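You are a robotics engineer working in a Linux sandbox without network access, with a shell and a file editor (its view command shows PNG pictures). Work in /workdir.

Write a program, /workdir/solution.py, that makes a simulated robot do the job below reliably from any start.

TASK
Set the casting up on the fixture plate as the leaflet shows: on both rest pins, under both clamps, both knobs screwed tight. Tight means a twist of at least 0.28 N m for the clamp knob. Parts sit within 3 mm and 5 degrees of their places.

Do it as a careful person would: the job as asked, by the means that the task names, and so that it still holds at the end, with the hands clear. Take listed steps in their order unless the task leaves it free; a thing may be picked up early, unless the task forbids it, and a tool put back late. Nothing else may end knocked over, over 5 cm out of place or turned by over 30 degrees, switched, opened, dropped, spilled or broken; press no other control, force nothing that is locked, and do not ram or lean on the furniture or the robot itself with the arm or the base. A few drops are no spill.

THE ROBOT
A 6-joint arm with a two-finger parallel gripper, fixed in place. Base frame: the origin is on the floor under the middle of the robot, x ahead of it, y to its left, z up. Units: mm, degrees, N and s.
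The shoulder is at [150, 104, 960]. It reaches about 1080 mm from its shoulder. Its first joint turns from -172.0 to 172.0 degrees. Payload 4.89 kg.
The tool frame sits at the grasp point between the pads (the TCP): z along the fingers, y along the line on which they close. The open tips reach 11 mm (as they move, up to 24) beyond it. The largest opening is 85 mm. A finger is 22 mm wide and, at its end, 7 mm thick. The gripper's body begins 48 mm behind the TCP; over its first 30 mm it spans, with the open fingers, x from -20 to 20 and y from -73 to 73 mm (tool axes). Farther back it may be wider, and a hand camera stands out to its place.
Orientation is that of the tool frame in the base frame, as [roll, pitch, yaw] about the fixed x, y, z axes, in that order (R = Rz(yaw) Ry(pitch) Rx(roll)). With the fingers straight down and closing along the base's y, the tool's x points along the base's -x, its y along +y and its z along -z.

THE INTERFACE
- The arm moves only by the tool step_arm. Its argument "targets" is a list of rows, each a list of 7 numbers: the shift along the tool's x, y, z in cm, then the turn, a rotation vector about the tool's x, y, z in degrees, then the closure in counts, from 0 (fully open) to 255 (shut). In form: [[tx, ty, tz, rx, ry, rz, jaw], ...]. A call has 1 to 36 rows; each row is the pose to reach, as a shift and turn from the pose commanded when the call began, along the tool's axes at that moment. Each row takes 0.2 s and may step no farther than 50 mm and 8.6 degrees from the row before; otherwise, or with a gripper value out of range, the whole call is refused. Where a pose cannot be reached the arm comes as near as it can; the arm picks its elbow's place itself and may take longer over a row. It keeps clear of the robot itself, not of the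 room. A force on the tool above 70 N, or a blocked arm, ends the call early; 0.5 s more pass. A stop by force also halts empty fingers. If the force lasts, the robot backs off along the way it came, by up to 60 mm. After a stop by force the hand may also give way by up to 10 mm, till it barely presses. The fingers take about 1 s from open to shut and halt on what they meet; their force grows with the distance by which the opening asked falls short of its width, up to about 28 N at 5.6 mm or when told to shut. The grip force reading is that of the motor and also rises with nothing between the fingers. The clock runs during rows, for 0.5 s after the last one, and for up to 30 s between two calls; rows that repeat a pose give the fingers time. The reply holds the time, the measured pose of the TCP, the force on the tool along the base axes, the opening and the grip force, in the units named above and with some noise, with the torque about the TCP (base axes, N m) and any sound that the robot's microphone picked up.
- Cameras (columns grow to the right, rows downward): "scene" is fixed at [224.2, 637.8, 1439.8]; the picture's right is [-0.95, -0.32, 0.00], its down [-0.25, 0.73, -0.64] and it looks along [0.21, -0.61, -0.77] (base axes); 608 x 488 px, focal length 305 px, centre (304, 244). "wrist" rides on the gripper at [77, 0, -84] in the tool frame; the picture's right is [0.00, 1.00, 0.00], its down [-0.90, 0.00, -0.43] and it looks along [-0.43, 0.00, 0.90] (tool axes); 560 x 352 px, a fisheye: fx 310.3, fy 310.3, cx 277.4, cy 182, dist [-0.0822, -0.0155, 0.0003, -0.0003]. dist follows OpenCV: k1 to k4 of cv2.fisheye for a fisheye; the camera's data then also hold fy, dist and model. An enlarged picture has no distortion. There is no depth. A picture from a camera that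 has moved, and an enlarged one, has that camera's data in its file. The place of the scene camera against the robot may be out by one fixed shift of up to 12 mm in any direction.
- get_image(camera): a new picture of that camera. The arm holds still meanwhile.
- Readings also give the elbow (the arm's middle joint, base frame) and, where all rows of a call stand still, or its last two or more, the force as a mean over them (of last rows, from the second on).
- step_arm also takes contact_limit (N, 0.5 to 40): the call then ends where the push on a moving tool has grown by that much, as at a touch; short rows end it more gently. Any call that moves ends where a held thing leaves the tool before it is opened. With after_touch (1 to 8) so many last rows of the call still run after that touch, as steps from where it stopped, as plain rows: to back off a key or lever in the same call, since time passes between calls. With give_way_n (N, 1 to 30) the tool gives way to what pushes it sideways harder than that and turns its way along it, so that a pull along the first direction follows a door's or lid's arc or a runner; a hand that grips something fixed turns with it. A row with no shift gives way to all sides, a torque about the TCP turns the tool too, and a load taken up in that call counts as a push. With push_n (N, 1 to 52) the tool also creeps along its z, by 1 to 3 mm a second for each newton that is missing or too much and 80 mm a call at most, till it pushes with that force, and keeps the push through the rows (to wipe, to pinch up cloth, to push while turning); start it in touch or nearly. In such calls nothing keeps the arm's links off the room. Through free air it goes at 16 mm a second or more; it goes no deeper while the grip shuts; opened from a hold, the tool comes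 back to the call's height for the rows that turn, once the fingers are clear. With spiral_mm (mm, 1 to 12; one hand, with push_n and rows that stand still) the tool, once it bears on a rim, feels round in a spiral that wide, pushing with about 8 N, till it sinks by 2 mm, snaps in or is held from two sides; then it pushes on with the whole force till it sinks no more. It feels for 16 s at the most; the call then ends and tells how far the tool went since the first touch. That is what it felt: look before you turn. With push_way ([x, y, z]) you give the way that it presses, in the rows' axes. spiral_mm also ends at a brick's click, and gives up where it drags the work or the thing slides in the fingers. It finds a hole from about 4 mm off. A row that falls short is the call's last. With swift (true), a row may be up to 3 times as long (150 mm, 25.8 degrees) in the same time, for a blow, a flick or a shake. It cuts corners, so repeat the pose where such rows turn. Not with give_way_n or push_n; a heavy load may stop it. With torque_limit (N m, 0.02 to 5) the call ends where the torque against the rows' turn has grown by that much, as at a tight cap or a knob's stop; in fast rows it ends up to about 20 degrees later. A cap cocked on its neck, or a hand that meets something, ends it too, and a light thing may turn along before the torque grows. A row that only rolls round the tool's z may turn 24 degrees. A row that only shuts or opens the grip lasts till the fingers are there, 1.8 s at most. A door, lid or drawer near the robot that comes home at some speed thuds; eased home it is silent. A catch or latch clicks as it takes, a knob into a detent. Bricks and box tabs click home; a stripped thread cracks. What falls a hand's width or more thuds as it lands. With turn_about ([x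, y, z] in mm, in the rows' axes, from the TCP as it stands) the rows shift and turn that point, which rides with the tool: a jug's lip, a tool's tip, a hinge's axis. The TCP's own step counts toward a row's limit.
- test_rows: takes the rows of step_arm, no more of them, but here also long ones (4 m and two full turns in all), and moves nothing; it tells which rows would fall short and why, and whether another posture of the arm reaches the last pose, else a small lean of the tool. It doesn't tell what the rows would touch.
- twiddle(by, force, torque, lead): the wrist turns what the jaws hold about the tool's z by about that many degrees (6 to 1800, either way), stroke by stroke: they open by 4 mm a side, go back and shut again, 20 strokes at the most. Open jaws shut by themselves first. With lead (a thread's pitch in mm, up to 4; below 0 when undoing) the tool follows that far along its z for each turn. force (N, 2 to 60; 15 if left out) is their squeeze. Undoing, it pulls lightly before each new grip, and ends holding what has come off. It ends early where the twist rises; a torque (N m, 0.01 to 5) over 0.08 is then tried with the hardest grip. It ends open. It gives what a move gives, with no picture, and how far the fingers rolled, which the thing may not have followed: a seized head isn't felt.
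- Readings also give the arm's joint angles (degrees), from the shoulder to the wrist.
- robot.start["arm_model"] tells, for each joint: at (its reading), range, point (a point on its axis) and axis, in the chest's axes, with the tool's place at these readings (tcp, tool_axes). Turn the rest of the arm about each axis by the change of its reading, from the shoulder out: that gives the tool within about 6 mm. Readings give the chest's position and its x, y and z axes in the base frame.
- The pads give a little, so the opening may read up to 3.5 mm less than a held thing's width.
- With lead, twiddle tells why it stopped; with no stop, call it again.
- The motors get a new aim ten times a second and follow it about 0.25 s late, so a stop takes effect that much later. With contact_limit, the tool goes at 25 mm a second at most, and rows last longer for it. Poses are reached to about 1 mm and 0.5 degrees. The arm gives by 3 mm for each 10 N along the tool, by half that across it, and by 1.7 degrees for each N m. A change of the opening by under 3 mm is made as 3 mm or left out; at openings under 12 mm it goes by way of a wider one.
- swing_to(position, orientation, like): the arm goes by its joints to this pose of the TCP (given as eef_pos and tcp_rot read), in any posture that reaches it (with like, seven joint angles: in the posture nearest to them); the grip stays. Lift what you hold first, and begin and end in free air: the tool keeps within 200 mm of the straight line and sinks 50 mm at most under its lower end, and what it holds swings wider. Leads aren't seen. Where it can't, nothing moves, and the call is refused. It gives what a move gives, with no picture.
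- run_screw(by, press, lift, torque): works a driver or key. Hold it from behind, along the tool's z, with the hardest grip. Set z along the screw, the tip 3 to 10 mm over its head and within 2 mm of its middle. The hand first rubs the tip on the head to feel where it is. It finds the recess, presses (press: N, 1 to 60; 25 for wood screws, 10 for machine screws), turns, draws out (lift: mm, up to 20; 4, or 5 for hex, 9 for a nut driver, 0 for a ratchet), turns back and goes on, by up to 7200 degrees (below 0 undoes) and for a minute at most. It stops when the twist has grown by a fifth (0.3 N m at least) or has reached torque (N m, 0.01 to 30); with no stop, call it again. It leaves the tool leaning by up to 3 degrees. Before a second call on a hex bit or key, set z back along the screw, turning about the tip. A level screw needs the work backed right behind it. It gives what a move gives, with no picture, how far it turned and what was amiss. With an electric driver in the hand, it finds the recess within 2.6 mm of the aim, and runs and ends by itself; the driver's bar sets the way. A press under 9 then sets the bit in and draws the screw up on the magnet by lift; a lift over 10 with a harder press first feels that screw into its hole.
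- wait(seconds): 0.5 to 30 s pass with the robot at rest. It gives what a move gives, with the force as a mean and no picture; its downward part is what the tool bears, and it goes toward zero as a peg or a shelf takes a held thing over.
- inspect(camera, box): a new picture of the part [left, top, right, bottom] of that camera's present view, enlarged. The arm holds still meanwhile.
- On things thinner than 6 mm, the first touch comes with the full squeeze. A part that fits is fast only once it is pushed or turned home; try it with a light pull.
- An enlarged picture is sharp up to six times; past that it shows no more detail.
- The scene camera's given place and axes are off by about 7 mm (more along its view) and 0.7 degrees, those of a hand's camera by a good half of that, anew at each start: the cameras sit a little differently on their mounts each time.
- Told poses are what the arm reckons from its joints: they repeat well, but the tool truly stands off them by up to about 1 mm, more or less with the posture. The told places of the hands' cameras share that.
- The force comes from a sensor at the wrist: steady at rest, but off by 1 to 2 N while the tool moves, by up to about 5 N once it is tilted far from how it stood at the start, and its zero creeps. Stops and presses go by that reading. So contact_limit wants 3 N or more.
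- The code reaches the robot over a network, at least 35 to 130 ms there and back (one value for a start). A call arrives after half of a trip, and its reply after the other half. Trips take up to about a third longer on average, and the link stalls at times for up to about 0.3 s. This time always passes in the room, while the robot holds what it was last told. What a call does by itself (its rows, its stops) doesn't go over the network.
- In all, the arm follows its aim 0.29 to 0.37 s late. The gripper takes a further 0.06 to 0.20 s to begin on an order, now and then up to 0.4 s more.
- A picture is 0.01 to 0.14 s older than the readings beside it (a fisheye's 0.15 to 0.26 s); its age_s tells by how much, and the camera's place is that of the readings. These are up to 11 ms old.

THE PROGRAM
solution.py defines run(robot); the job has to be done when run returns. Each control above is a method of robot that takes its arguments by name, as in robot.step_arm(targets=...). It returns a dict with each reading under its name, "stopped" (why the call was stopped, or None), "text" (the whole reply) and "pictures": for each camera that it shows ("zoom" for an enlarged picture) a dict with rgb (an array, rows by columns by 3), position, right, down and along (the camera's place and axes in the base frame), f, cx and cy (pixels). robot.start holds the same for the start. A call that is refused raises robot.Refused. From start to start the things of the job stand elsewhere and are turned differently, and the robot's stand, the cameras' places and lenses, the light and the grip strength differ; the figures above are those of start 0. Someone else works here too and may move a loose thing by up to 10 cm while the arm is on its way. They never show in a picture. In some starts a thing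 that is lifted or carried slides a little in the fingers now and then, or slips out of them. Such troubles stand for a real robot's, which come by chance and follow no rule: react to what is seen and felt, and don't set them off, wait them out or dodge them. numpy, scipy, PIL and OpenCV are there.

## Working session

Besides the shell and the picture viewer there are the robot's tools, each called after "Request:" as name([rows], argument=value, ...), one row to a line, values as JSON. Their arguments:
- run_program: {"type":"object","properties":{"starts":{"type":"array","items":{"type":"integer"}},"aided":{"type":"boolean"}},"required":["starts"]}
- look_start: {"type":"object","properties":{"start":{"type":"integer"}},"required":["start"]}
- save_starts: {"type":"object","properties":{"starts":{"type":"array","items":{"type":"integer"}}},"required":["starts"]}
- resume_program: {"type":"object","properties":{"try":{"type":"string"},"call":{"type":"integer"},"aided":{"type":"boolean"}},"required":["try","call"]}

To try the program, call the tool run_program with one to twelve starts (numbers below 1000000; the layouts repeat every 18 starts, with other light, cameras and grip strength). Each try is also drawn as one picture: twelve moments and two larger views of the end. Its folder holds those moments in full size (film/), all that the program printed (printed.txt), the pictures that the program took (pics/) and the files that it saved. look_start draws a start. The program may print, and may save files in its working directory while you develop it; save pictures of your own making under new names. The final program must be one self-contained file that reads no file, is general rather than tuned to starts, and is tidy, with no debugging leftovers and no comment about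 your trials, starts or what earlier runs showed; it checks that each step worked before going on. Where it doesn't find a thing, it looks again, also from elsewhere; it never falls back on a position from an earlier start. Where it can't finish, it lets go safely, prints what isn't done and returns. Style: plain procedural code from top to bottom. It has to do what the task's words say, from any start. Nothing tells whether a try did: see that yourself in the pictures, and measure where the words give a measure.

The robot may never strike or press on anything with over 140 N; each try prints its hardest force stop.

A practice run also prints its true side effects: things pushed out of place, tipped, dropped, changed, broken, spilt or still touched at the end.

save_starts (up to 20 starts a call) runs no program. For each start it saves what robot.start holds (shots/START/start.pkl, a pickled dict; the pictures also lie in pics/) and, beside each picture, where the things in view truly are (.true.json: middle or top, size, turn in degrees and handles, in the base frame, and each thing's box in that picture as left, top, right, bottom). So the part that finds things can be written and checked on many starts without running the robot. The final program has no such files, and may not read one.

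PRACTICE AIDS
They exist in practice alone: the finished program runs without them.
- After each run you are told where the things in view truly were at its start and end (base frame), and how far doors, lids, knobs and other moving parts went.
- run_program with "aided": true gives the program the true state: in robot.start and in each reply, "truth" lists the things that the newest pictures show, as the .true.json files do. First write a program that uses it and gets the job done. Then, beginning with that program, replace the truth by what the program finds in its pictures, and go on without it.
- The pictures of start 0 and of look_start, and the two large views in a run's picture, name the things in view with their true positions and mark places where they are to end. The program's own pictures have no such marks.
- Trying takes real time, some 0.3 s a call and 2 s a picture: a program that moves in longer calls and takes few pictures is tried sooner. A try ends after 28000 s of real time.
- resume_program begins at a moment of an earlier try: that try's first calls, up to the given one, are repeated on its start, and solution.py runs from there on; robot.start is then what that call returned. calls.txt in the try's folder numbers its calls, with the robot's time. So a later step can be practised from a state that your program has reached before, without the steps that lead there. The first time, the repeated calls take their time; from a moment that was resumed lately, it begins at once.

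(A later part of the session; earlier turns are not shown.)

```bash
cd /workdir; cat dev/final.sh dev/build.sh; wc -l src/*; ls
```

```text
#!/bin/bash
cd /workdir; cat src/[0-9]*.py | grep -v '# DEBUG' > solution.py; python -c "import solution"
#!/bin/bash
cd /workdir; cat src/[0-9]*.py dev/dbg.py "$@" > solution.py; python -c "import solution"
  212 src/10_shapes.py
  141 src/20_arm.py
   89 src/30_camera.py
  138 src/40_plate.py
  232 src/50_fit.py
  242 src/60_look.py
  209 src/70_grip.py
  340 src/80_job.py
 1603 total
dev
keep
pics
runs
shots
solution.py
src
start0
```

```bash
cd /workdir; dev/final.sh; wc solution.py; sed -n 1,560p solution.py
```

```text
 1582  9602 76785 solution.py
"""Sets the bearing casting up on the fixture plate: pins, casting, clamps, knobs.

Poses are 4 x 4 matrices in the base frame; units are mm, degrees and N.
Every thing, and the hand, is modelled as a few convex pieces. The same pieces
serve to find a thing in the pictures and to keep the arm clear of it.
"""
from contextlib import suppress
from functools import lru_cache

import cv2
import numpy as np
from numpy.lib.stride_tricks import sliding_window_view
from numpy.linalg import inv, norm
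from scipy.optimize import least_squares
from scipy.spatial import ConvexHull
from scipy.spatial.transform import Rotation

UP = np.array([0.0, 0.0, 1.0])
state = {}


# ---------------------------------------------------------------- geometry

def shift(*offset):
    pose = np.eye(4)
    pose[:3, 3] = np.ravel(offset)
    return pose


def turn(*vector):
    pose = np.eye(4)
    pose[:3, :3] = cv2.Rodrigues(np.radians(np.ravel(vector), dtype=float))[0]
    return pose


def frame(x_axis, z_axis, origin):
    pose = shift(origin)
    pose[:3, :3] = np.array([x_axis, np.cross(z_axis, x_axis), z_axis]).T
    return pose


def placed(pose, points):
    return np.asarray(points) @ pose[:3, :3].T + pose[:3, 3]


def nudged(pose, step):
    """The pose shifted by step[:3] and turned about its origin by step[3:], in base axes."""
    return shift(pose[:3, 3] + step[:3]) @ turn(step[3:]) @ shift(-pose[:3, 3]) @ pose


def difference(pose, origin):
    """The step that nudges origin to pose."""
    vector = Rotation.from_matrix(pose[:3, :3] @ origin[:3, :3].T).as_rotvec(degrees=True)
    return np.r_[pose[:3, 3] - origin[:3, 3], vector]


def unit(vector):
    return vector / np.maximum(norm(vector, axis=-1, keepdims=True), 1e-9)


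def angle(a, b):
    return np.degrees(np.arccos(np.clip(unit(a) @ unit(b), -1, 1)))


# ------------------------------------------------------------------ shapes

def hull(colour, points):
    """A convex piece: its corners, its planes, and samples of its edges."""
    body = ConvexHull(points)
    normals = body.equations[:, :3]
    middle = (body.min_bound + body.max_bound) / 2
    radius = norm(body.points - middle, axis=1).max()
    spacing = max(1.2, radius / 35)
    edges = []
    for face, neighbours in enumerate(body.neighbors):
        for corner, other in enumerate(neighbours):
            if other > face and normals[face] @ normals[other] < 0.9999:
                a, b = body.points[np.delete(body.simplices[face], corner)]
                count = round(norm(b - a) / spacing)
                edges += [(a + (b - a) * (k + 0.5) / count, unit(b - a), normals[face], normals[other])
                          for k in range(count)]
    return {"colour": colour, "corners": body.points[body.vertices], "edges": np.array(edges),
            "planes": np.unique(body.equations.round(4), axis=0), "middle": middle, "radius": radius}


def prism(colour, core, profile, pose=np.eye(4)):
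    """The flat figure core, widened by a radius at each height of the profile."""
    count = 40 if max(radius for radius, _ in profile) > 4.9 else 20
    ways = np.linspace(0, 2 * np.pi, count, endpoint=False)
    return hull(colour, placed(pose, [(x + radius * np.cos(a), y + radius * np.sin(a), z)
                                      for x, y in core for radius, z in profile for a in ways]))


def block(colour, xs, ys, zs, pose=np.eye(4)):
    return hull(colour, placed(pose, [(x, y, z) for x in xs for y in ys for z in zs]))


def oblong(x, y):
    return [(x, y), (-x, y), (-x, -y), (x, -y)]


AXIS = [(0, 0)]
PLATE_THICKNESS = 20
BUSH_X, STUD_X, STUD_HEIGHT = 38, 75, 48
HOLES = np.array([(x, y, 0) for x in (-113, -75, -38, 0, 38, 75, 113) for y in (-38, 38)]
                 + [(0, 0, 0), (-BUSH_X, 0, 0), (BUSH_X, 0, 0)], float)

# A part's origin lies in its underside, on the axis along which it is fitted.
# The plate's origin is the middle of its top, the leaflet's that of its front edge.
SHAPES = {
    "pin": [prism("black", AXIS, [(11.5, 13), (12, 13.5), (12, 21.5), (11.5, 22)]),
            prism("steel", AXIS, [(4.5, 0), (6, 1.5), (6, 13)]),
            prism("steel", AXIS, [(5, 22), (5, 29), (2.6, 34)])],
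    "casting": [prism("red", oblong(41.5, 6.5), [(14.5, 0), (14.5, 14.5), (13, 16)]),
                prism("red", AXIS, [(19, 16), (18.5, 28.5), (17, 30)])],
    "clamp": [prism("blue", [(x, side * y) for x, y in ((-38, 12.5), (22.9, 12.5), (31, 8.7))
                             for side in (-1, 1)], [(0, 25), (0.5, 25.5), (0.5, 36.5), (0, 37)]),
              block("blue", (-38.5, -27.5), (-12.8, 12.8), (0, 25.5))],
    "knob": [prism("black", [(15.3, 0), (0, 11), (-15.3, 0), (0, -11)],
                   [(4.7, 14), (4.7, 25), (2.7, 27)], turn(0, 0, a)) for a in (0, 60, 120)]
            + [prism("orange", AXIS, [(9, 0), (9, 14)])],
    "rack": [prism("pale", oblong(51, 14), [(4, 0), (4, 15)])],
    "bar": [block("pale", (-55, 55), (-11, 11), (0, 25))],
    "plate": [prism("grey", oblong(125, 50), [(5, -PLATE_THICKNESS), (5, 0)])]
             + [prism("steel", [(x, 0)], [(4, 6), (4, STUD_HEIGHT)]) for x in (-STUD_X, STUD_X)]
             + [prism("black", [(x, 0)], [(8, 0), (8, 6.5)]) for x in (-STUD_X, STUD_X)],
    "leaflet": [hull("printed", [(x, y, z) for x in (-210, 210)
                                 for y, z in ((0, 0), (140, 266), (193, 0))])],
}


def tip_reach(opening):
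    """How far the fingertips stand beyond the TCP."""
    return np.sqrt(57.5 ** 2 - (opening / 2 - 5.7) ** 2) - 33


CAMERA = frame([0, 1, 0], [-0.4305, 0, 0.9026], [78, 0, -84])
HAND_BODY = [prism("black", AXIS, [(39, -145), (39, -88), (25, -64)]),
             block("black", (-56, -36), (-20, 20), (-120, -66)),
             block("black", (-17, 17), (-20, 20), (-24, 18), CAMERA)]
ARM_LINK = [prism("grey", AXIS, [(35, -58), (52, -35), (52, 100)])]
BENCH = [block("wood", (-2000, 2000), (-2000, 2000), (-700, 0))]


@lru_cache(maxsize=None)
def finger_shape(opening):
    inner, tip = opening / 2, tip_reach(opening)
    sections = [(11, [(inner, tip), (inner + 7.3, tip), (inner + 7.3, tip - 38), (inner, tip - 38)]),
                (9, [(inner + 7, tip - 5), (inner + 12, tip - 12), (inner + 29, tip - 46),
                     (inner + 7, tip - 46)]),
                (19.5, [(inner + 2, tip - 41), (inner + 12, tip - 38), (inner + 31, tip - 48),
                        (min(69, inner + 58), -88), (8, -80)])]
    return [hull("black", [(x, side * y, z) for x in (-half, half) for y, z in figure])
            for half, figure in sections for side in (-1, 1)]


def solid(shape, pose, sweep=None):
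    """The pieces of a shape at a pose; with sweep, drawn out along that shift."""
    pieces = []
    for piece in shape:
        corners = placed(pose, piece["corners"])
        middle, radius = placed(pose, piece["middle"]), piece["radius"]
        if sweep is not None:
            corners = np.r_[corners, corners + sweep]
            middle, radius = middle + sweep / 2, radius + norm(sweep) / 2
        normals = piece["planes"][:, :3] @ pose[:3, :3].T
        pieces.append({"colour": piece["colour"], "corners": corners, "middle": middle,
                       "radius": radius, "axes": pose[:3, :3].T, "normals": normals,
                       "offsets": piece["planes"][:, 3] - normals @ pose[:3, 3]})
    return pieces


def gap(pieces, others, enough=30):
    """The least distance between two sets of pieces, up to enough; below 0 where they overlap."""
    least = enough
    middles = np.array([b["middle"] for b in others])
    radii = np.array([b["radius"] for b in others])
    for a in pieces:
        for index in np.flatnonzero(norm(middles - a["middle"], axis=1) - radii - a["radius"] < least):
            b = others[index]
            if ((a["corners"] @ b["normals"].T).min(0) + b["offsets"]).max() >= least:
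                continue
            crossed = np.cross(a["axes"][:, None], b["axes"]).reshape(9, 3)
            axes = np.r_[a["normals"], b["normals"], unit(crossed[norm(crossed, axis=1) > 0.05])].T
            on_a, on_b = a["corners"] @ axes, b["corners"] @ axes
            least = min(least, max((on_a.min(0) - on_b.max(0)).max(), (on_b.min(0) - on_a.max(0)).max()))
    return least


def ray_entry(piece, eye, points, margin):
    """At what share of the way from the eye to each point the ray enters the piece; inf if never."""
    entry = np.full(len(points), np.inf)
    rays = points - eye
    near = norm(np.cross(unit(rays), piece["middle"] - eye), axis=1) < piece["radius"] + margin
    slopes = rays[near] @ piece["normals"].T + 1e-12
    crossings = -(piece["normals"] @ eye + piece["offsets"] - margin) / slopes
    first = np.where(slopes < 0, crossings, 0).max(1)
    last = np.where(slopes > 0, crossings, np.inf).min(1)
    entry[near] = np.where(first < last, first, np.inf)
    return entry


def surroundings(*without):
    """The pieces of all that is known to be on the bench."""
    return [piece for thing in state["things"] if not any(thing is other for other in without)
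            for piece in solid(SHAPES[thing["kind"]], thing["pose"])]


def obstacles(*without):
    return surroundings(*without) + solid(BENCH, shift(0, 0, state["bench"]))


# --------------------------------------------------------------------- arm

UPPER_ARM, FOREARM, WRIST_ASIDE, WRIST_LINK, WRIST_TO_TCP = 425, 392, 134, 100, 242
JOINT_LOW = np.array([-106, -15, 0, 14, -20, 25, -168])
JOINT_HIGH = np.array([118, 105, 0, 152, 215, 155, 168])
WIDE_OPEN, SHUT = 85, 0


class Setback(Exception):
    """A step went wrong, and the bench has to be looked at again."""


def note(reply):
    """Keeps the readings of a reply."""
    tool = shift(reply["eef_pos"])
    tool[:3, :3] = Rotation.from_euler("xyz", reply["tcp_rot"], degrees=True).as_matrix()
    state.update(tool=tool, reply=reply)
    return reply


def wrist_axes(position, pointing):
    """The wrist's place from the shoulder, the first joint's angle, and the wrist's two axes."""
    wrist = position - WRIST_TO_TCP * pointing - state["shoulder"]
    heading = np.arctan2(wrist[1], wrist[0]) - np.arcsin(WRIST_ASIDE / max(norm(wrist[:2]), WRIST_ASIDE))
    aside = np.array([-np.sin(heading), np.cos(heading), 0])
    return wrist, heading, aside, unit(np.cross(pointing, aside))


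def posture(tool):
    """The joint angles that give a tool pose with the elbow up."""
    pointing = tool[:3, 2]
    wrist, heading, aside, link = wrist_axes(tool[:3, 3], pointing)
    ahead = np.cross(aside, UP)
    out, height = (wrist - WRIST_LINK * link) @ np.array([ahead, UP]).T
    bend = np.clip((out ** 2 + height ** 2 - UPPER_ARM ** 2 - FOREARM ** 2) / (2 * UPPER_ARM * FOREARM), -1, 1)
    elbow = np.arccos(bend)
    shoulder = np.arctan2(out, height) - np.arctan2(FOREARM * np.sin(elbow), UPPER_ARM + FOREARM * bend)
    pitch = shoulder + elbow - np.arctan2(-link[2], link @ ahead)
    roll = np.arctan2(tool[:3, 0] @ np.cross(link, pointing), -tool[:3, 0] @ link)
    return np.degrees([heading, shoulder, 0, elbow, pitch, np.arccos(pointing @ aside), roll])


def reachable(tool, slack=0):
    """Whether the joints stay in their ranges, and the elbow clear of the robot's own stand."""
    joints = posture(tool)
    return (np.all(joints >= JOINT_LOW - slack) and np.all(joints <= JOINT_HIGH + slack)
            and joints[0] - 2.5 * joints[1] < 108 + slack)


def tool_pose(position, pointing, roll):
    """The tool pose with the given angle of the last joint."""
    return frame(-wrist_axes(position, pointing)[3], pointing, position) @ turn(0, 0, roll)


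def arm_solid(tool):
    """The wrist and the forearm at a tool pose."""
    wrist, _, aside, link = wrist_axes(tool[:3, 3], tool[:3, 2])
    slope = np.radians(posture(tool)[[1, 3]].sum())
    back = -np.sin(slope) * np.cross(aside, UP) - np.cos(slope) * UP
    wrist = wrist + state["shoulder"]
    knee = wrist - WRIST_LINK * link
    end = knee - WRIST_ASIDE * aside
    links = [(link, tool[:3, 2], wrist), (aside, link, knee), (link, aside, end)]
    links += [(aside, back, end + back * length) for length in (60, 200)]
    return [piece for axes in links for piece in solid(ARM_LINK, frame(*axes))]


def fingers_now(tool):
    return solid(finger_shape(round(state["reply"]["grip_width"])), tool)


def moving_solid(tool):
    """All that moves with the tool."""
    pieces = fingers_now(tool) + solid(HAND_BODY, tool) + arm_solid(tool)
    if state["held"]:
        pieces += solid(SHAPES[state["held"]["kind"]], tool @ state["held"]["in hand"])
    return pieces


def stretch(start, end, mm, degrees):
    """Evenly spaced poses from start to end, along which the last joint stays in its range."""
    rolls = posture(start)[6], posture(end)[6]
    count = int(norm(end[:3, 3] - start[:3, 3]) / mm) + 1
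    while True:
        blends = [(start + (end - start) * k / count, np.interp(k, (0, count), rolls))
                  for k in range(count + 1)]
        poses = [tool_pose(blend[:3, 3], unit(blend[:3, 2]), roll) for blend, roll in blends]
        largest = max(norm(difference(a, b)[3:]) for a, b in zip(poses, poses[1:]))
        if largest <= degrees or count > 200:
            return poses[1:]
        count = int(count * largest / degrees) + 1


def follow(robot, poses, **options):
    """Sends the poses as rows, and returns why the arm stopped early, if it did."""
    jaw = float(np.clip(255 - 3 * state["opening"], 0, 255))
    for first in range(0, len(poses), 20):
        origin = inv(state["tool"])
        steps = [difference(origin @ pose, np.eye(4)) for pose in poses[first:first + 20]]
        rows = [[*(step[:3] / 10).tolist(), *step[3:].tolist(), jaw] for step in steps]
        reply = note(robot.step_arm(targets=rows, **options))
        if reply["stopped"] or "out of reach" in reply["text"]:
            return reply["stopped"] or "the arm fell short of a pose"
    return None


def move(robot, target, mm=25, **options):
    """Goes straight to the target."""
    return follow(robot, stretch(state["tool"], target, mm, 6.5) + [target], **options)


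def set_fingers(robot, opening):
    if opening != state["opening"]:
        state["opening"] = opening
        follow(robot, [state["tool"]] * 3)


def travel(robot, target):
    """Goes to the target through free air, by the lowest way that keeps clear of everything."""
    start, others = state["tool"], obstacles()
    inward = unit((state["shoulder"] - (start[:3, 3] + target[:3, 3]) / 2) * [1, 1, 0])
    low = min(start[2, 3], target[2, 3])
    ends = [gap(moving_solid(pose), others) - 2 for pose in (start, target)]
    for pull in (0, 60, 120, 200):
        for rise in (0, 20, 40, 60, 80, 110, 150, 200):
            tops = [shift(pull * inward + max(0, low + rise - pose[2, 3]) * UP) @ pose
                    for pose in (start, target)]
            legs = [(start, tops[0], min(ends[0], 14)), (tops[0], tops[1], min(max(ends), 14)),
                    (tops[1], target, min(ends[1], 14))]
            legs = [leg for leg in legs if not np.allclose(leg[0], leg[1])]
            if all(posture(pose)[3] > 8 and gap(moving_solid(pose), others, need) >= need
                   for a, b, need in legs for pose in stretch(a, b, 14, 12)):
                pace = 25 if state["held"] else 40
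                poses = [pose for a, b, _ in legs for pose in stretch(a, b, pace, 7) + [b]]
                stopped = follow(robot, poses + [target] * 2)
                if stopped:
                    raise Setback(stopped)
                return
    raise Setback("no clear way for the arm")


# ----------------------------------------------------------------- cameras

def picture_from(reply, name, on_hand):
    picture = dict(reply["pictures"][name], on_hand=on_hand)
    axes = np.array([picture["right"], picture["down"], picture["along"]]).T
    picture["told"] = shift(picture["position"])
    picture["told"][:3, :3] = Rotation.from_matrix(axes).as_matrix()
    picture["smooth"] = cv2.GaussianBlur(np.asarray(picture["rgb"], np.float32), (0, 0), 1.0)
    picture["fingers"] = fingers_now(state["tool"]) if on_hand else []
    return picture


def camera_pose(picture):
    return picture["told"] @ state["mount"] if picture["on_hand"] else picture["told"]


def project(picture, points):
    """The pixels at which points appear."""
    local = placed(inv(camera_pose(picture)), points)
    if picture.get("model") == "fisheye":
        aside = np.maximum(norm(local[..., :2], axis=-1), 1e-9)
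        off_axis = np.minimum(np.arctan2(aside, local[..., 2]), 1.45)
        scale = off_axis * np.polyval([*picture["dist"][::-1], 1], off_axis ** 2) / aside
    else:
        scale = 1 / np.maximum(local[..., 2], 1)
    focal = [picture["f"], picture.get("fy", picture["f"])]
    return local[..., :2] * scale[..., None] * focal + [picture["cx"] - 0.5, picture["cy"] - 0.5]


def rays(picture, pixels):
    """The directions in which pixels look."""
    flat = (np.asarray(pixels) + 0.5 - [picture["cx"], picture["cy"]]) / picture["f"]
    if picture.get("model") == "fisheye":
        angles = np.linspace(0, 1.45, 300)
        bent = angles * np.polyval([*picture["dist"][::-1], 1], angles ** 2)
        flat = unit(flat) * np.tan(np.interp(norm(flat, axis=-1, keepdims=True), bent, angles))
    return unit(np.insert(flat, 2, 1, axis=-1)) @ camera_pose(picture)[:3, :3].T


def on_level(picture, pixels, height):
    """The points at a height that pixels show."""
    eye, ways = camera_pose(picture)[:3, 3], rays(picture, pixels)
    return eye + ways * (height - eye[2]) / np.minimum(ways[..., 2:], -0.01)


def in_frame(picture, pixels, border=0):
    size = np.array(picture["smooth"].shape[1::-1])
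    return np.all((pixels >= border) & (pixels <= size - 1 - border), axis=-1)


def sample(image, pixels):
    return cv2.remap(image, pixels.astype(np.float32), None, cv2.INTER_CUBIC, borderMode=cv2.BORDER_REPLICATE)


def disc(size):
    return cv2.getStructuringElement(cv2.MORPH_ELLIPSE, (size, size))


def wide_picture(robot):
    state["lens"] = picture_from(robot.get_image(camera="wrist"), "wrist", True)
    return state["lens"]


def close_picture(robot, point, radius):
    """An enlarged picture of the space round a point."""
    lens = dict(state["lens"], told=state["tool"] @ CAMERA)
    size = np.array(lens["smooth"].shape[1::-1])
    half = np.clip(lens["f"] * radius / norm(point - lens["told"][:3, 3]), 47, size[1] / 2)
    middle = np.clip(project(lens, point), half, size - half)
    box = np.r_[middle - half, middle + half].round().astype(int).tolist()
    return picture_from(robot.inspect(camera="wrist", box=box), "zoom", True)


def viewpoint(point, distance, roll, tilt):
    """The tool pose whose camera looks at the point. At roll 0 the camera is on the robot's side."""
    inward = unit((state["shoulder"] - point) * [1, 1, 0])
    tool = frame(inward, -UP, point) @ turn(0, 0, roll) @ turn(0, tilt, 0)
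    return tool @ shift(-placed(CAMERA, [0, 0, distance]))


def outline_mask(picture, pieces, scale=1.0):
    """The pixels that pieces cover, in the picture shrunk by scale."""
    mask = np.zeros([round(side * scale) for side in picture["smooth"].shape[:2]], np.uint8)
    for piece in pieces:
        pixels = (np.clip(project(picture, piece["corners"]), -1e4, 1e4) + 0.5) * scale - 0.5
        cv2.fillConvexPoly(mask, cv2.convexHull((pixels * 16).astype(np.int32)), 1, shift=4)
    return mask


# ------------------------------------------------------------------- plate

USUAL_BENCH_HEIGHT = 745


def level_grid(half_x, half_y, cell):
    xs, ys = (np.arange(-(half // cell), half // cell + 1) * cell for half in (half_x, half_y))
    return np.stack(np.broadcast_arrays(xs[None], ys[:, None], 0.0), axis=-1)


def zone_share(image, zone):
    """The image's mean over the zone, laid round each of its cells in turn."""
    return cv2.filter2D(image.astype(np.float32), -1, (zone / zone.sum()).astype(np.float32))


def plate_guesses(picture):
    """Places where a grey oblong of the plate's size lies on wood, the likeliest first."""
    grid = level_grid(1100, 1100, 6) + (state["bench"] + 15) * UP
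    pixels = project(picture, grid)
    red, green, blue = np.moveaxis(np.log(np.maximum(sample(picture["smooth"], pixels), 0) + 4), -1, 0)
    seen = in_frame(picture, pixels)
    wood = seen & (red - blue > 0.38) & (red - green > 0.03) & (red - green < 0.55)
    grey = seen & (abs(red - blue) < 0.38) & (abs(red - green) < 0.2)
    scores = np.zeros(seen.shape)
    for heading in range(0, 180, 10):
        outside = (abs(placed(turn(0, 0, heading), level_grid(204, 204, 6)))[..., :2] - [130, 55]).max(-1)
        scores = np.maximum(scores, zone_share(grey, outside < -5) * zone_share(wood, abs(outside - 31) < 19))
    distance = norm(grid[..., :2] - state["shoulder"][:2], axis=-1)
    scores[(distance < 350) | (distance > 950)] = 0
    guesses = []
    while len(guesses) < 3 and scores.max() > 0.25:
        guesses.append(grid.reshape(-1, 3)[scores.argmax()])
        scores[norm(grid - guesses[-1], axis=-1) < 150] = 0
    return guesses


def plate_by_holes(picture):
    """The plate's pose from the pattern of its holes, or None."""
    grey = picture["smooth"].mean(2)
    eye, height = camera_pose(picture)[:3, 3], state["bench"] + PLATE_THICKNESS
    size = int(18 * picture["f"] / (eye[2] - height)) | 1
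    around = cv2.morphologyEx(grey, cv2.MORPH_CLOSE, disc(size))
    _, _, stats, middles = cv2.connectedComponentsWithStats((grey < 0.78 * around).astype(np.uint8))
    round_spots = (stats[:, 4] > 0.55 * stats[:, 2] * stats[:, 3]) & (stats[:, 4] > 0.03 * size ** 2)
    spots = on_level(picture, middles[round_spots & (stats[:, 4] < size ** 2)], height)[:, :2] @ [1, 1j]
    pattern = HOLES[:, :2] @ [1, 1j]
    best, most = None, 10
    for a in spots:
        for b in spots[abs(abs(spots - a) / 76 - 1) < 0.3]:
            for column in np.unique(HOLES[:, 0]):
                misses = abs(((a + b) / 2 + (pattern - column) * (b - a) / 76j)[:, None] - spots)
                met = misses.min(1) < 3.5
                if met.sum() > most:
                    best, most = np.polyfit(pattern[met], spots[misses.argmin(1)[met]], 1), met.sum()
    if best is None:
        return None
    middle = eye + ([best[1].real, best[1].imag, height] - eye) / abs(best[0])
    pose = shift(middle) @ turn(0, 0, np.angle(best[0], deg=True))
    return pose if pose[:3, 1] @ (middle - state["shoulder"]) > 0 else pose @ turn(0, 0, 180)


def hole_sightings(picture, plate, search):
    """The plate's holes whose rims show clearly, and the pixels of their middles."""
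    ways = np.linspace(0, 2 * np.pi, 32, endpoint=False)
    ring = np.c_[np.cos(ways), np.sin(ways), np.zeros(32)]
    holes, pixels = [], []
    for hole in HOLES:
        brass = hole[1] == 0 and hole[0] != 0
        radius = 10 if brass else 4.5
        radii = radius + np.arange(-search, search, 0.05)
        spokes = project(picture, placed(plate, hole + ring[:, None] * radii[:, None]))
        values = sample(picture["smooth"], spokes) @ ([-1, 0, 1] if brass else [1, 1, 1])
        rim = radii[np.gradient(cv2.blur(values, (7, 1)), axis=1).argmax(1)]
        circle = np.linalg.lstsq(ring + UP, rim, rcond=None)[0]
        if (in_frame(picture, spokes).all() and abs(circle[2] - radius) < 0.25 * search
                and np.std((ring + UP) @ circle - rim) < 0.11 * search):
            holes.append(hole)
            pixels.append(project(picture, placed(plate, hole + circle * [1, 1, 0])))
    return np.reshape(holes, (-1, 3)), np.reshape(pixels, (-1, 2))


def find_plate(robot):
    """Looks for the plate where the scene camera suggests it, and then all round the robot."""
    ahead = unit((state["tool"][:3, 3] - state["shoulder"]) * [1, 1, 0])
    for heading in (None, None, 0, 45, 90, -45, -90):
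        if heading is None:
            guesses = plate_guesses(picture_from(robot.get_image(camera="scene"), "scene", False))
        else:
            guesses = [placed(turn(0, 0, heading), 650 * ahead) + state["bench"] * UP]
        for guess in guesses:
            for _ in range(3):
                views = [viewpoint(guess, 450, 0, tilt) for tilt in (0, -8, -16, -24)]
                views = [view for view in views if reachable(view)]
                if not views or move(robot, views[0], 40):
                    break
                note(robot.wait(seconds=0.5))
                plate = plate_by_holes(close_picture(robot, guess, 175))
                if plate is not None and norm((plate[:3, 3] - guess)[:2]) < 45:
                    return plate
                nearby = plate_guesses(wide_picture(robot)) if plate is None else [plate[:3, 3]]
                if not nearby:
                    break
                guess = nearby[0]
    raise Setback("the fixture plate wasn't found")


def calibrate(robot, plate):
    """Finds the plate's pose together with the way the hand's camera sits on its mount."""
    middle = plate["pose"][:3, 3]
    pictures = []
    for roll, tilt in ((-60, 20), (-130, 0), (0, -15), (65, 0), (135, 15)):
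        views = [viewpoint(middle, distance, roll, tilt * share)
                 for distance in (270, 240) for share in (1, 0.5, 0)]
        for view in [view for view in views if reachable(view)][:1]:
            travel(robot, view)
            pictures.append(close_picture(robot, middle, 125))
    first_guess = plate["pose"]
```

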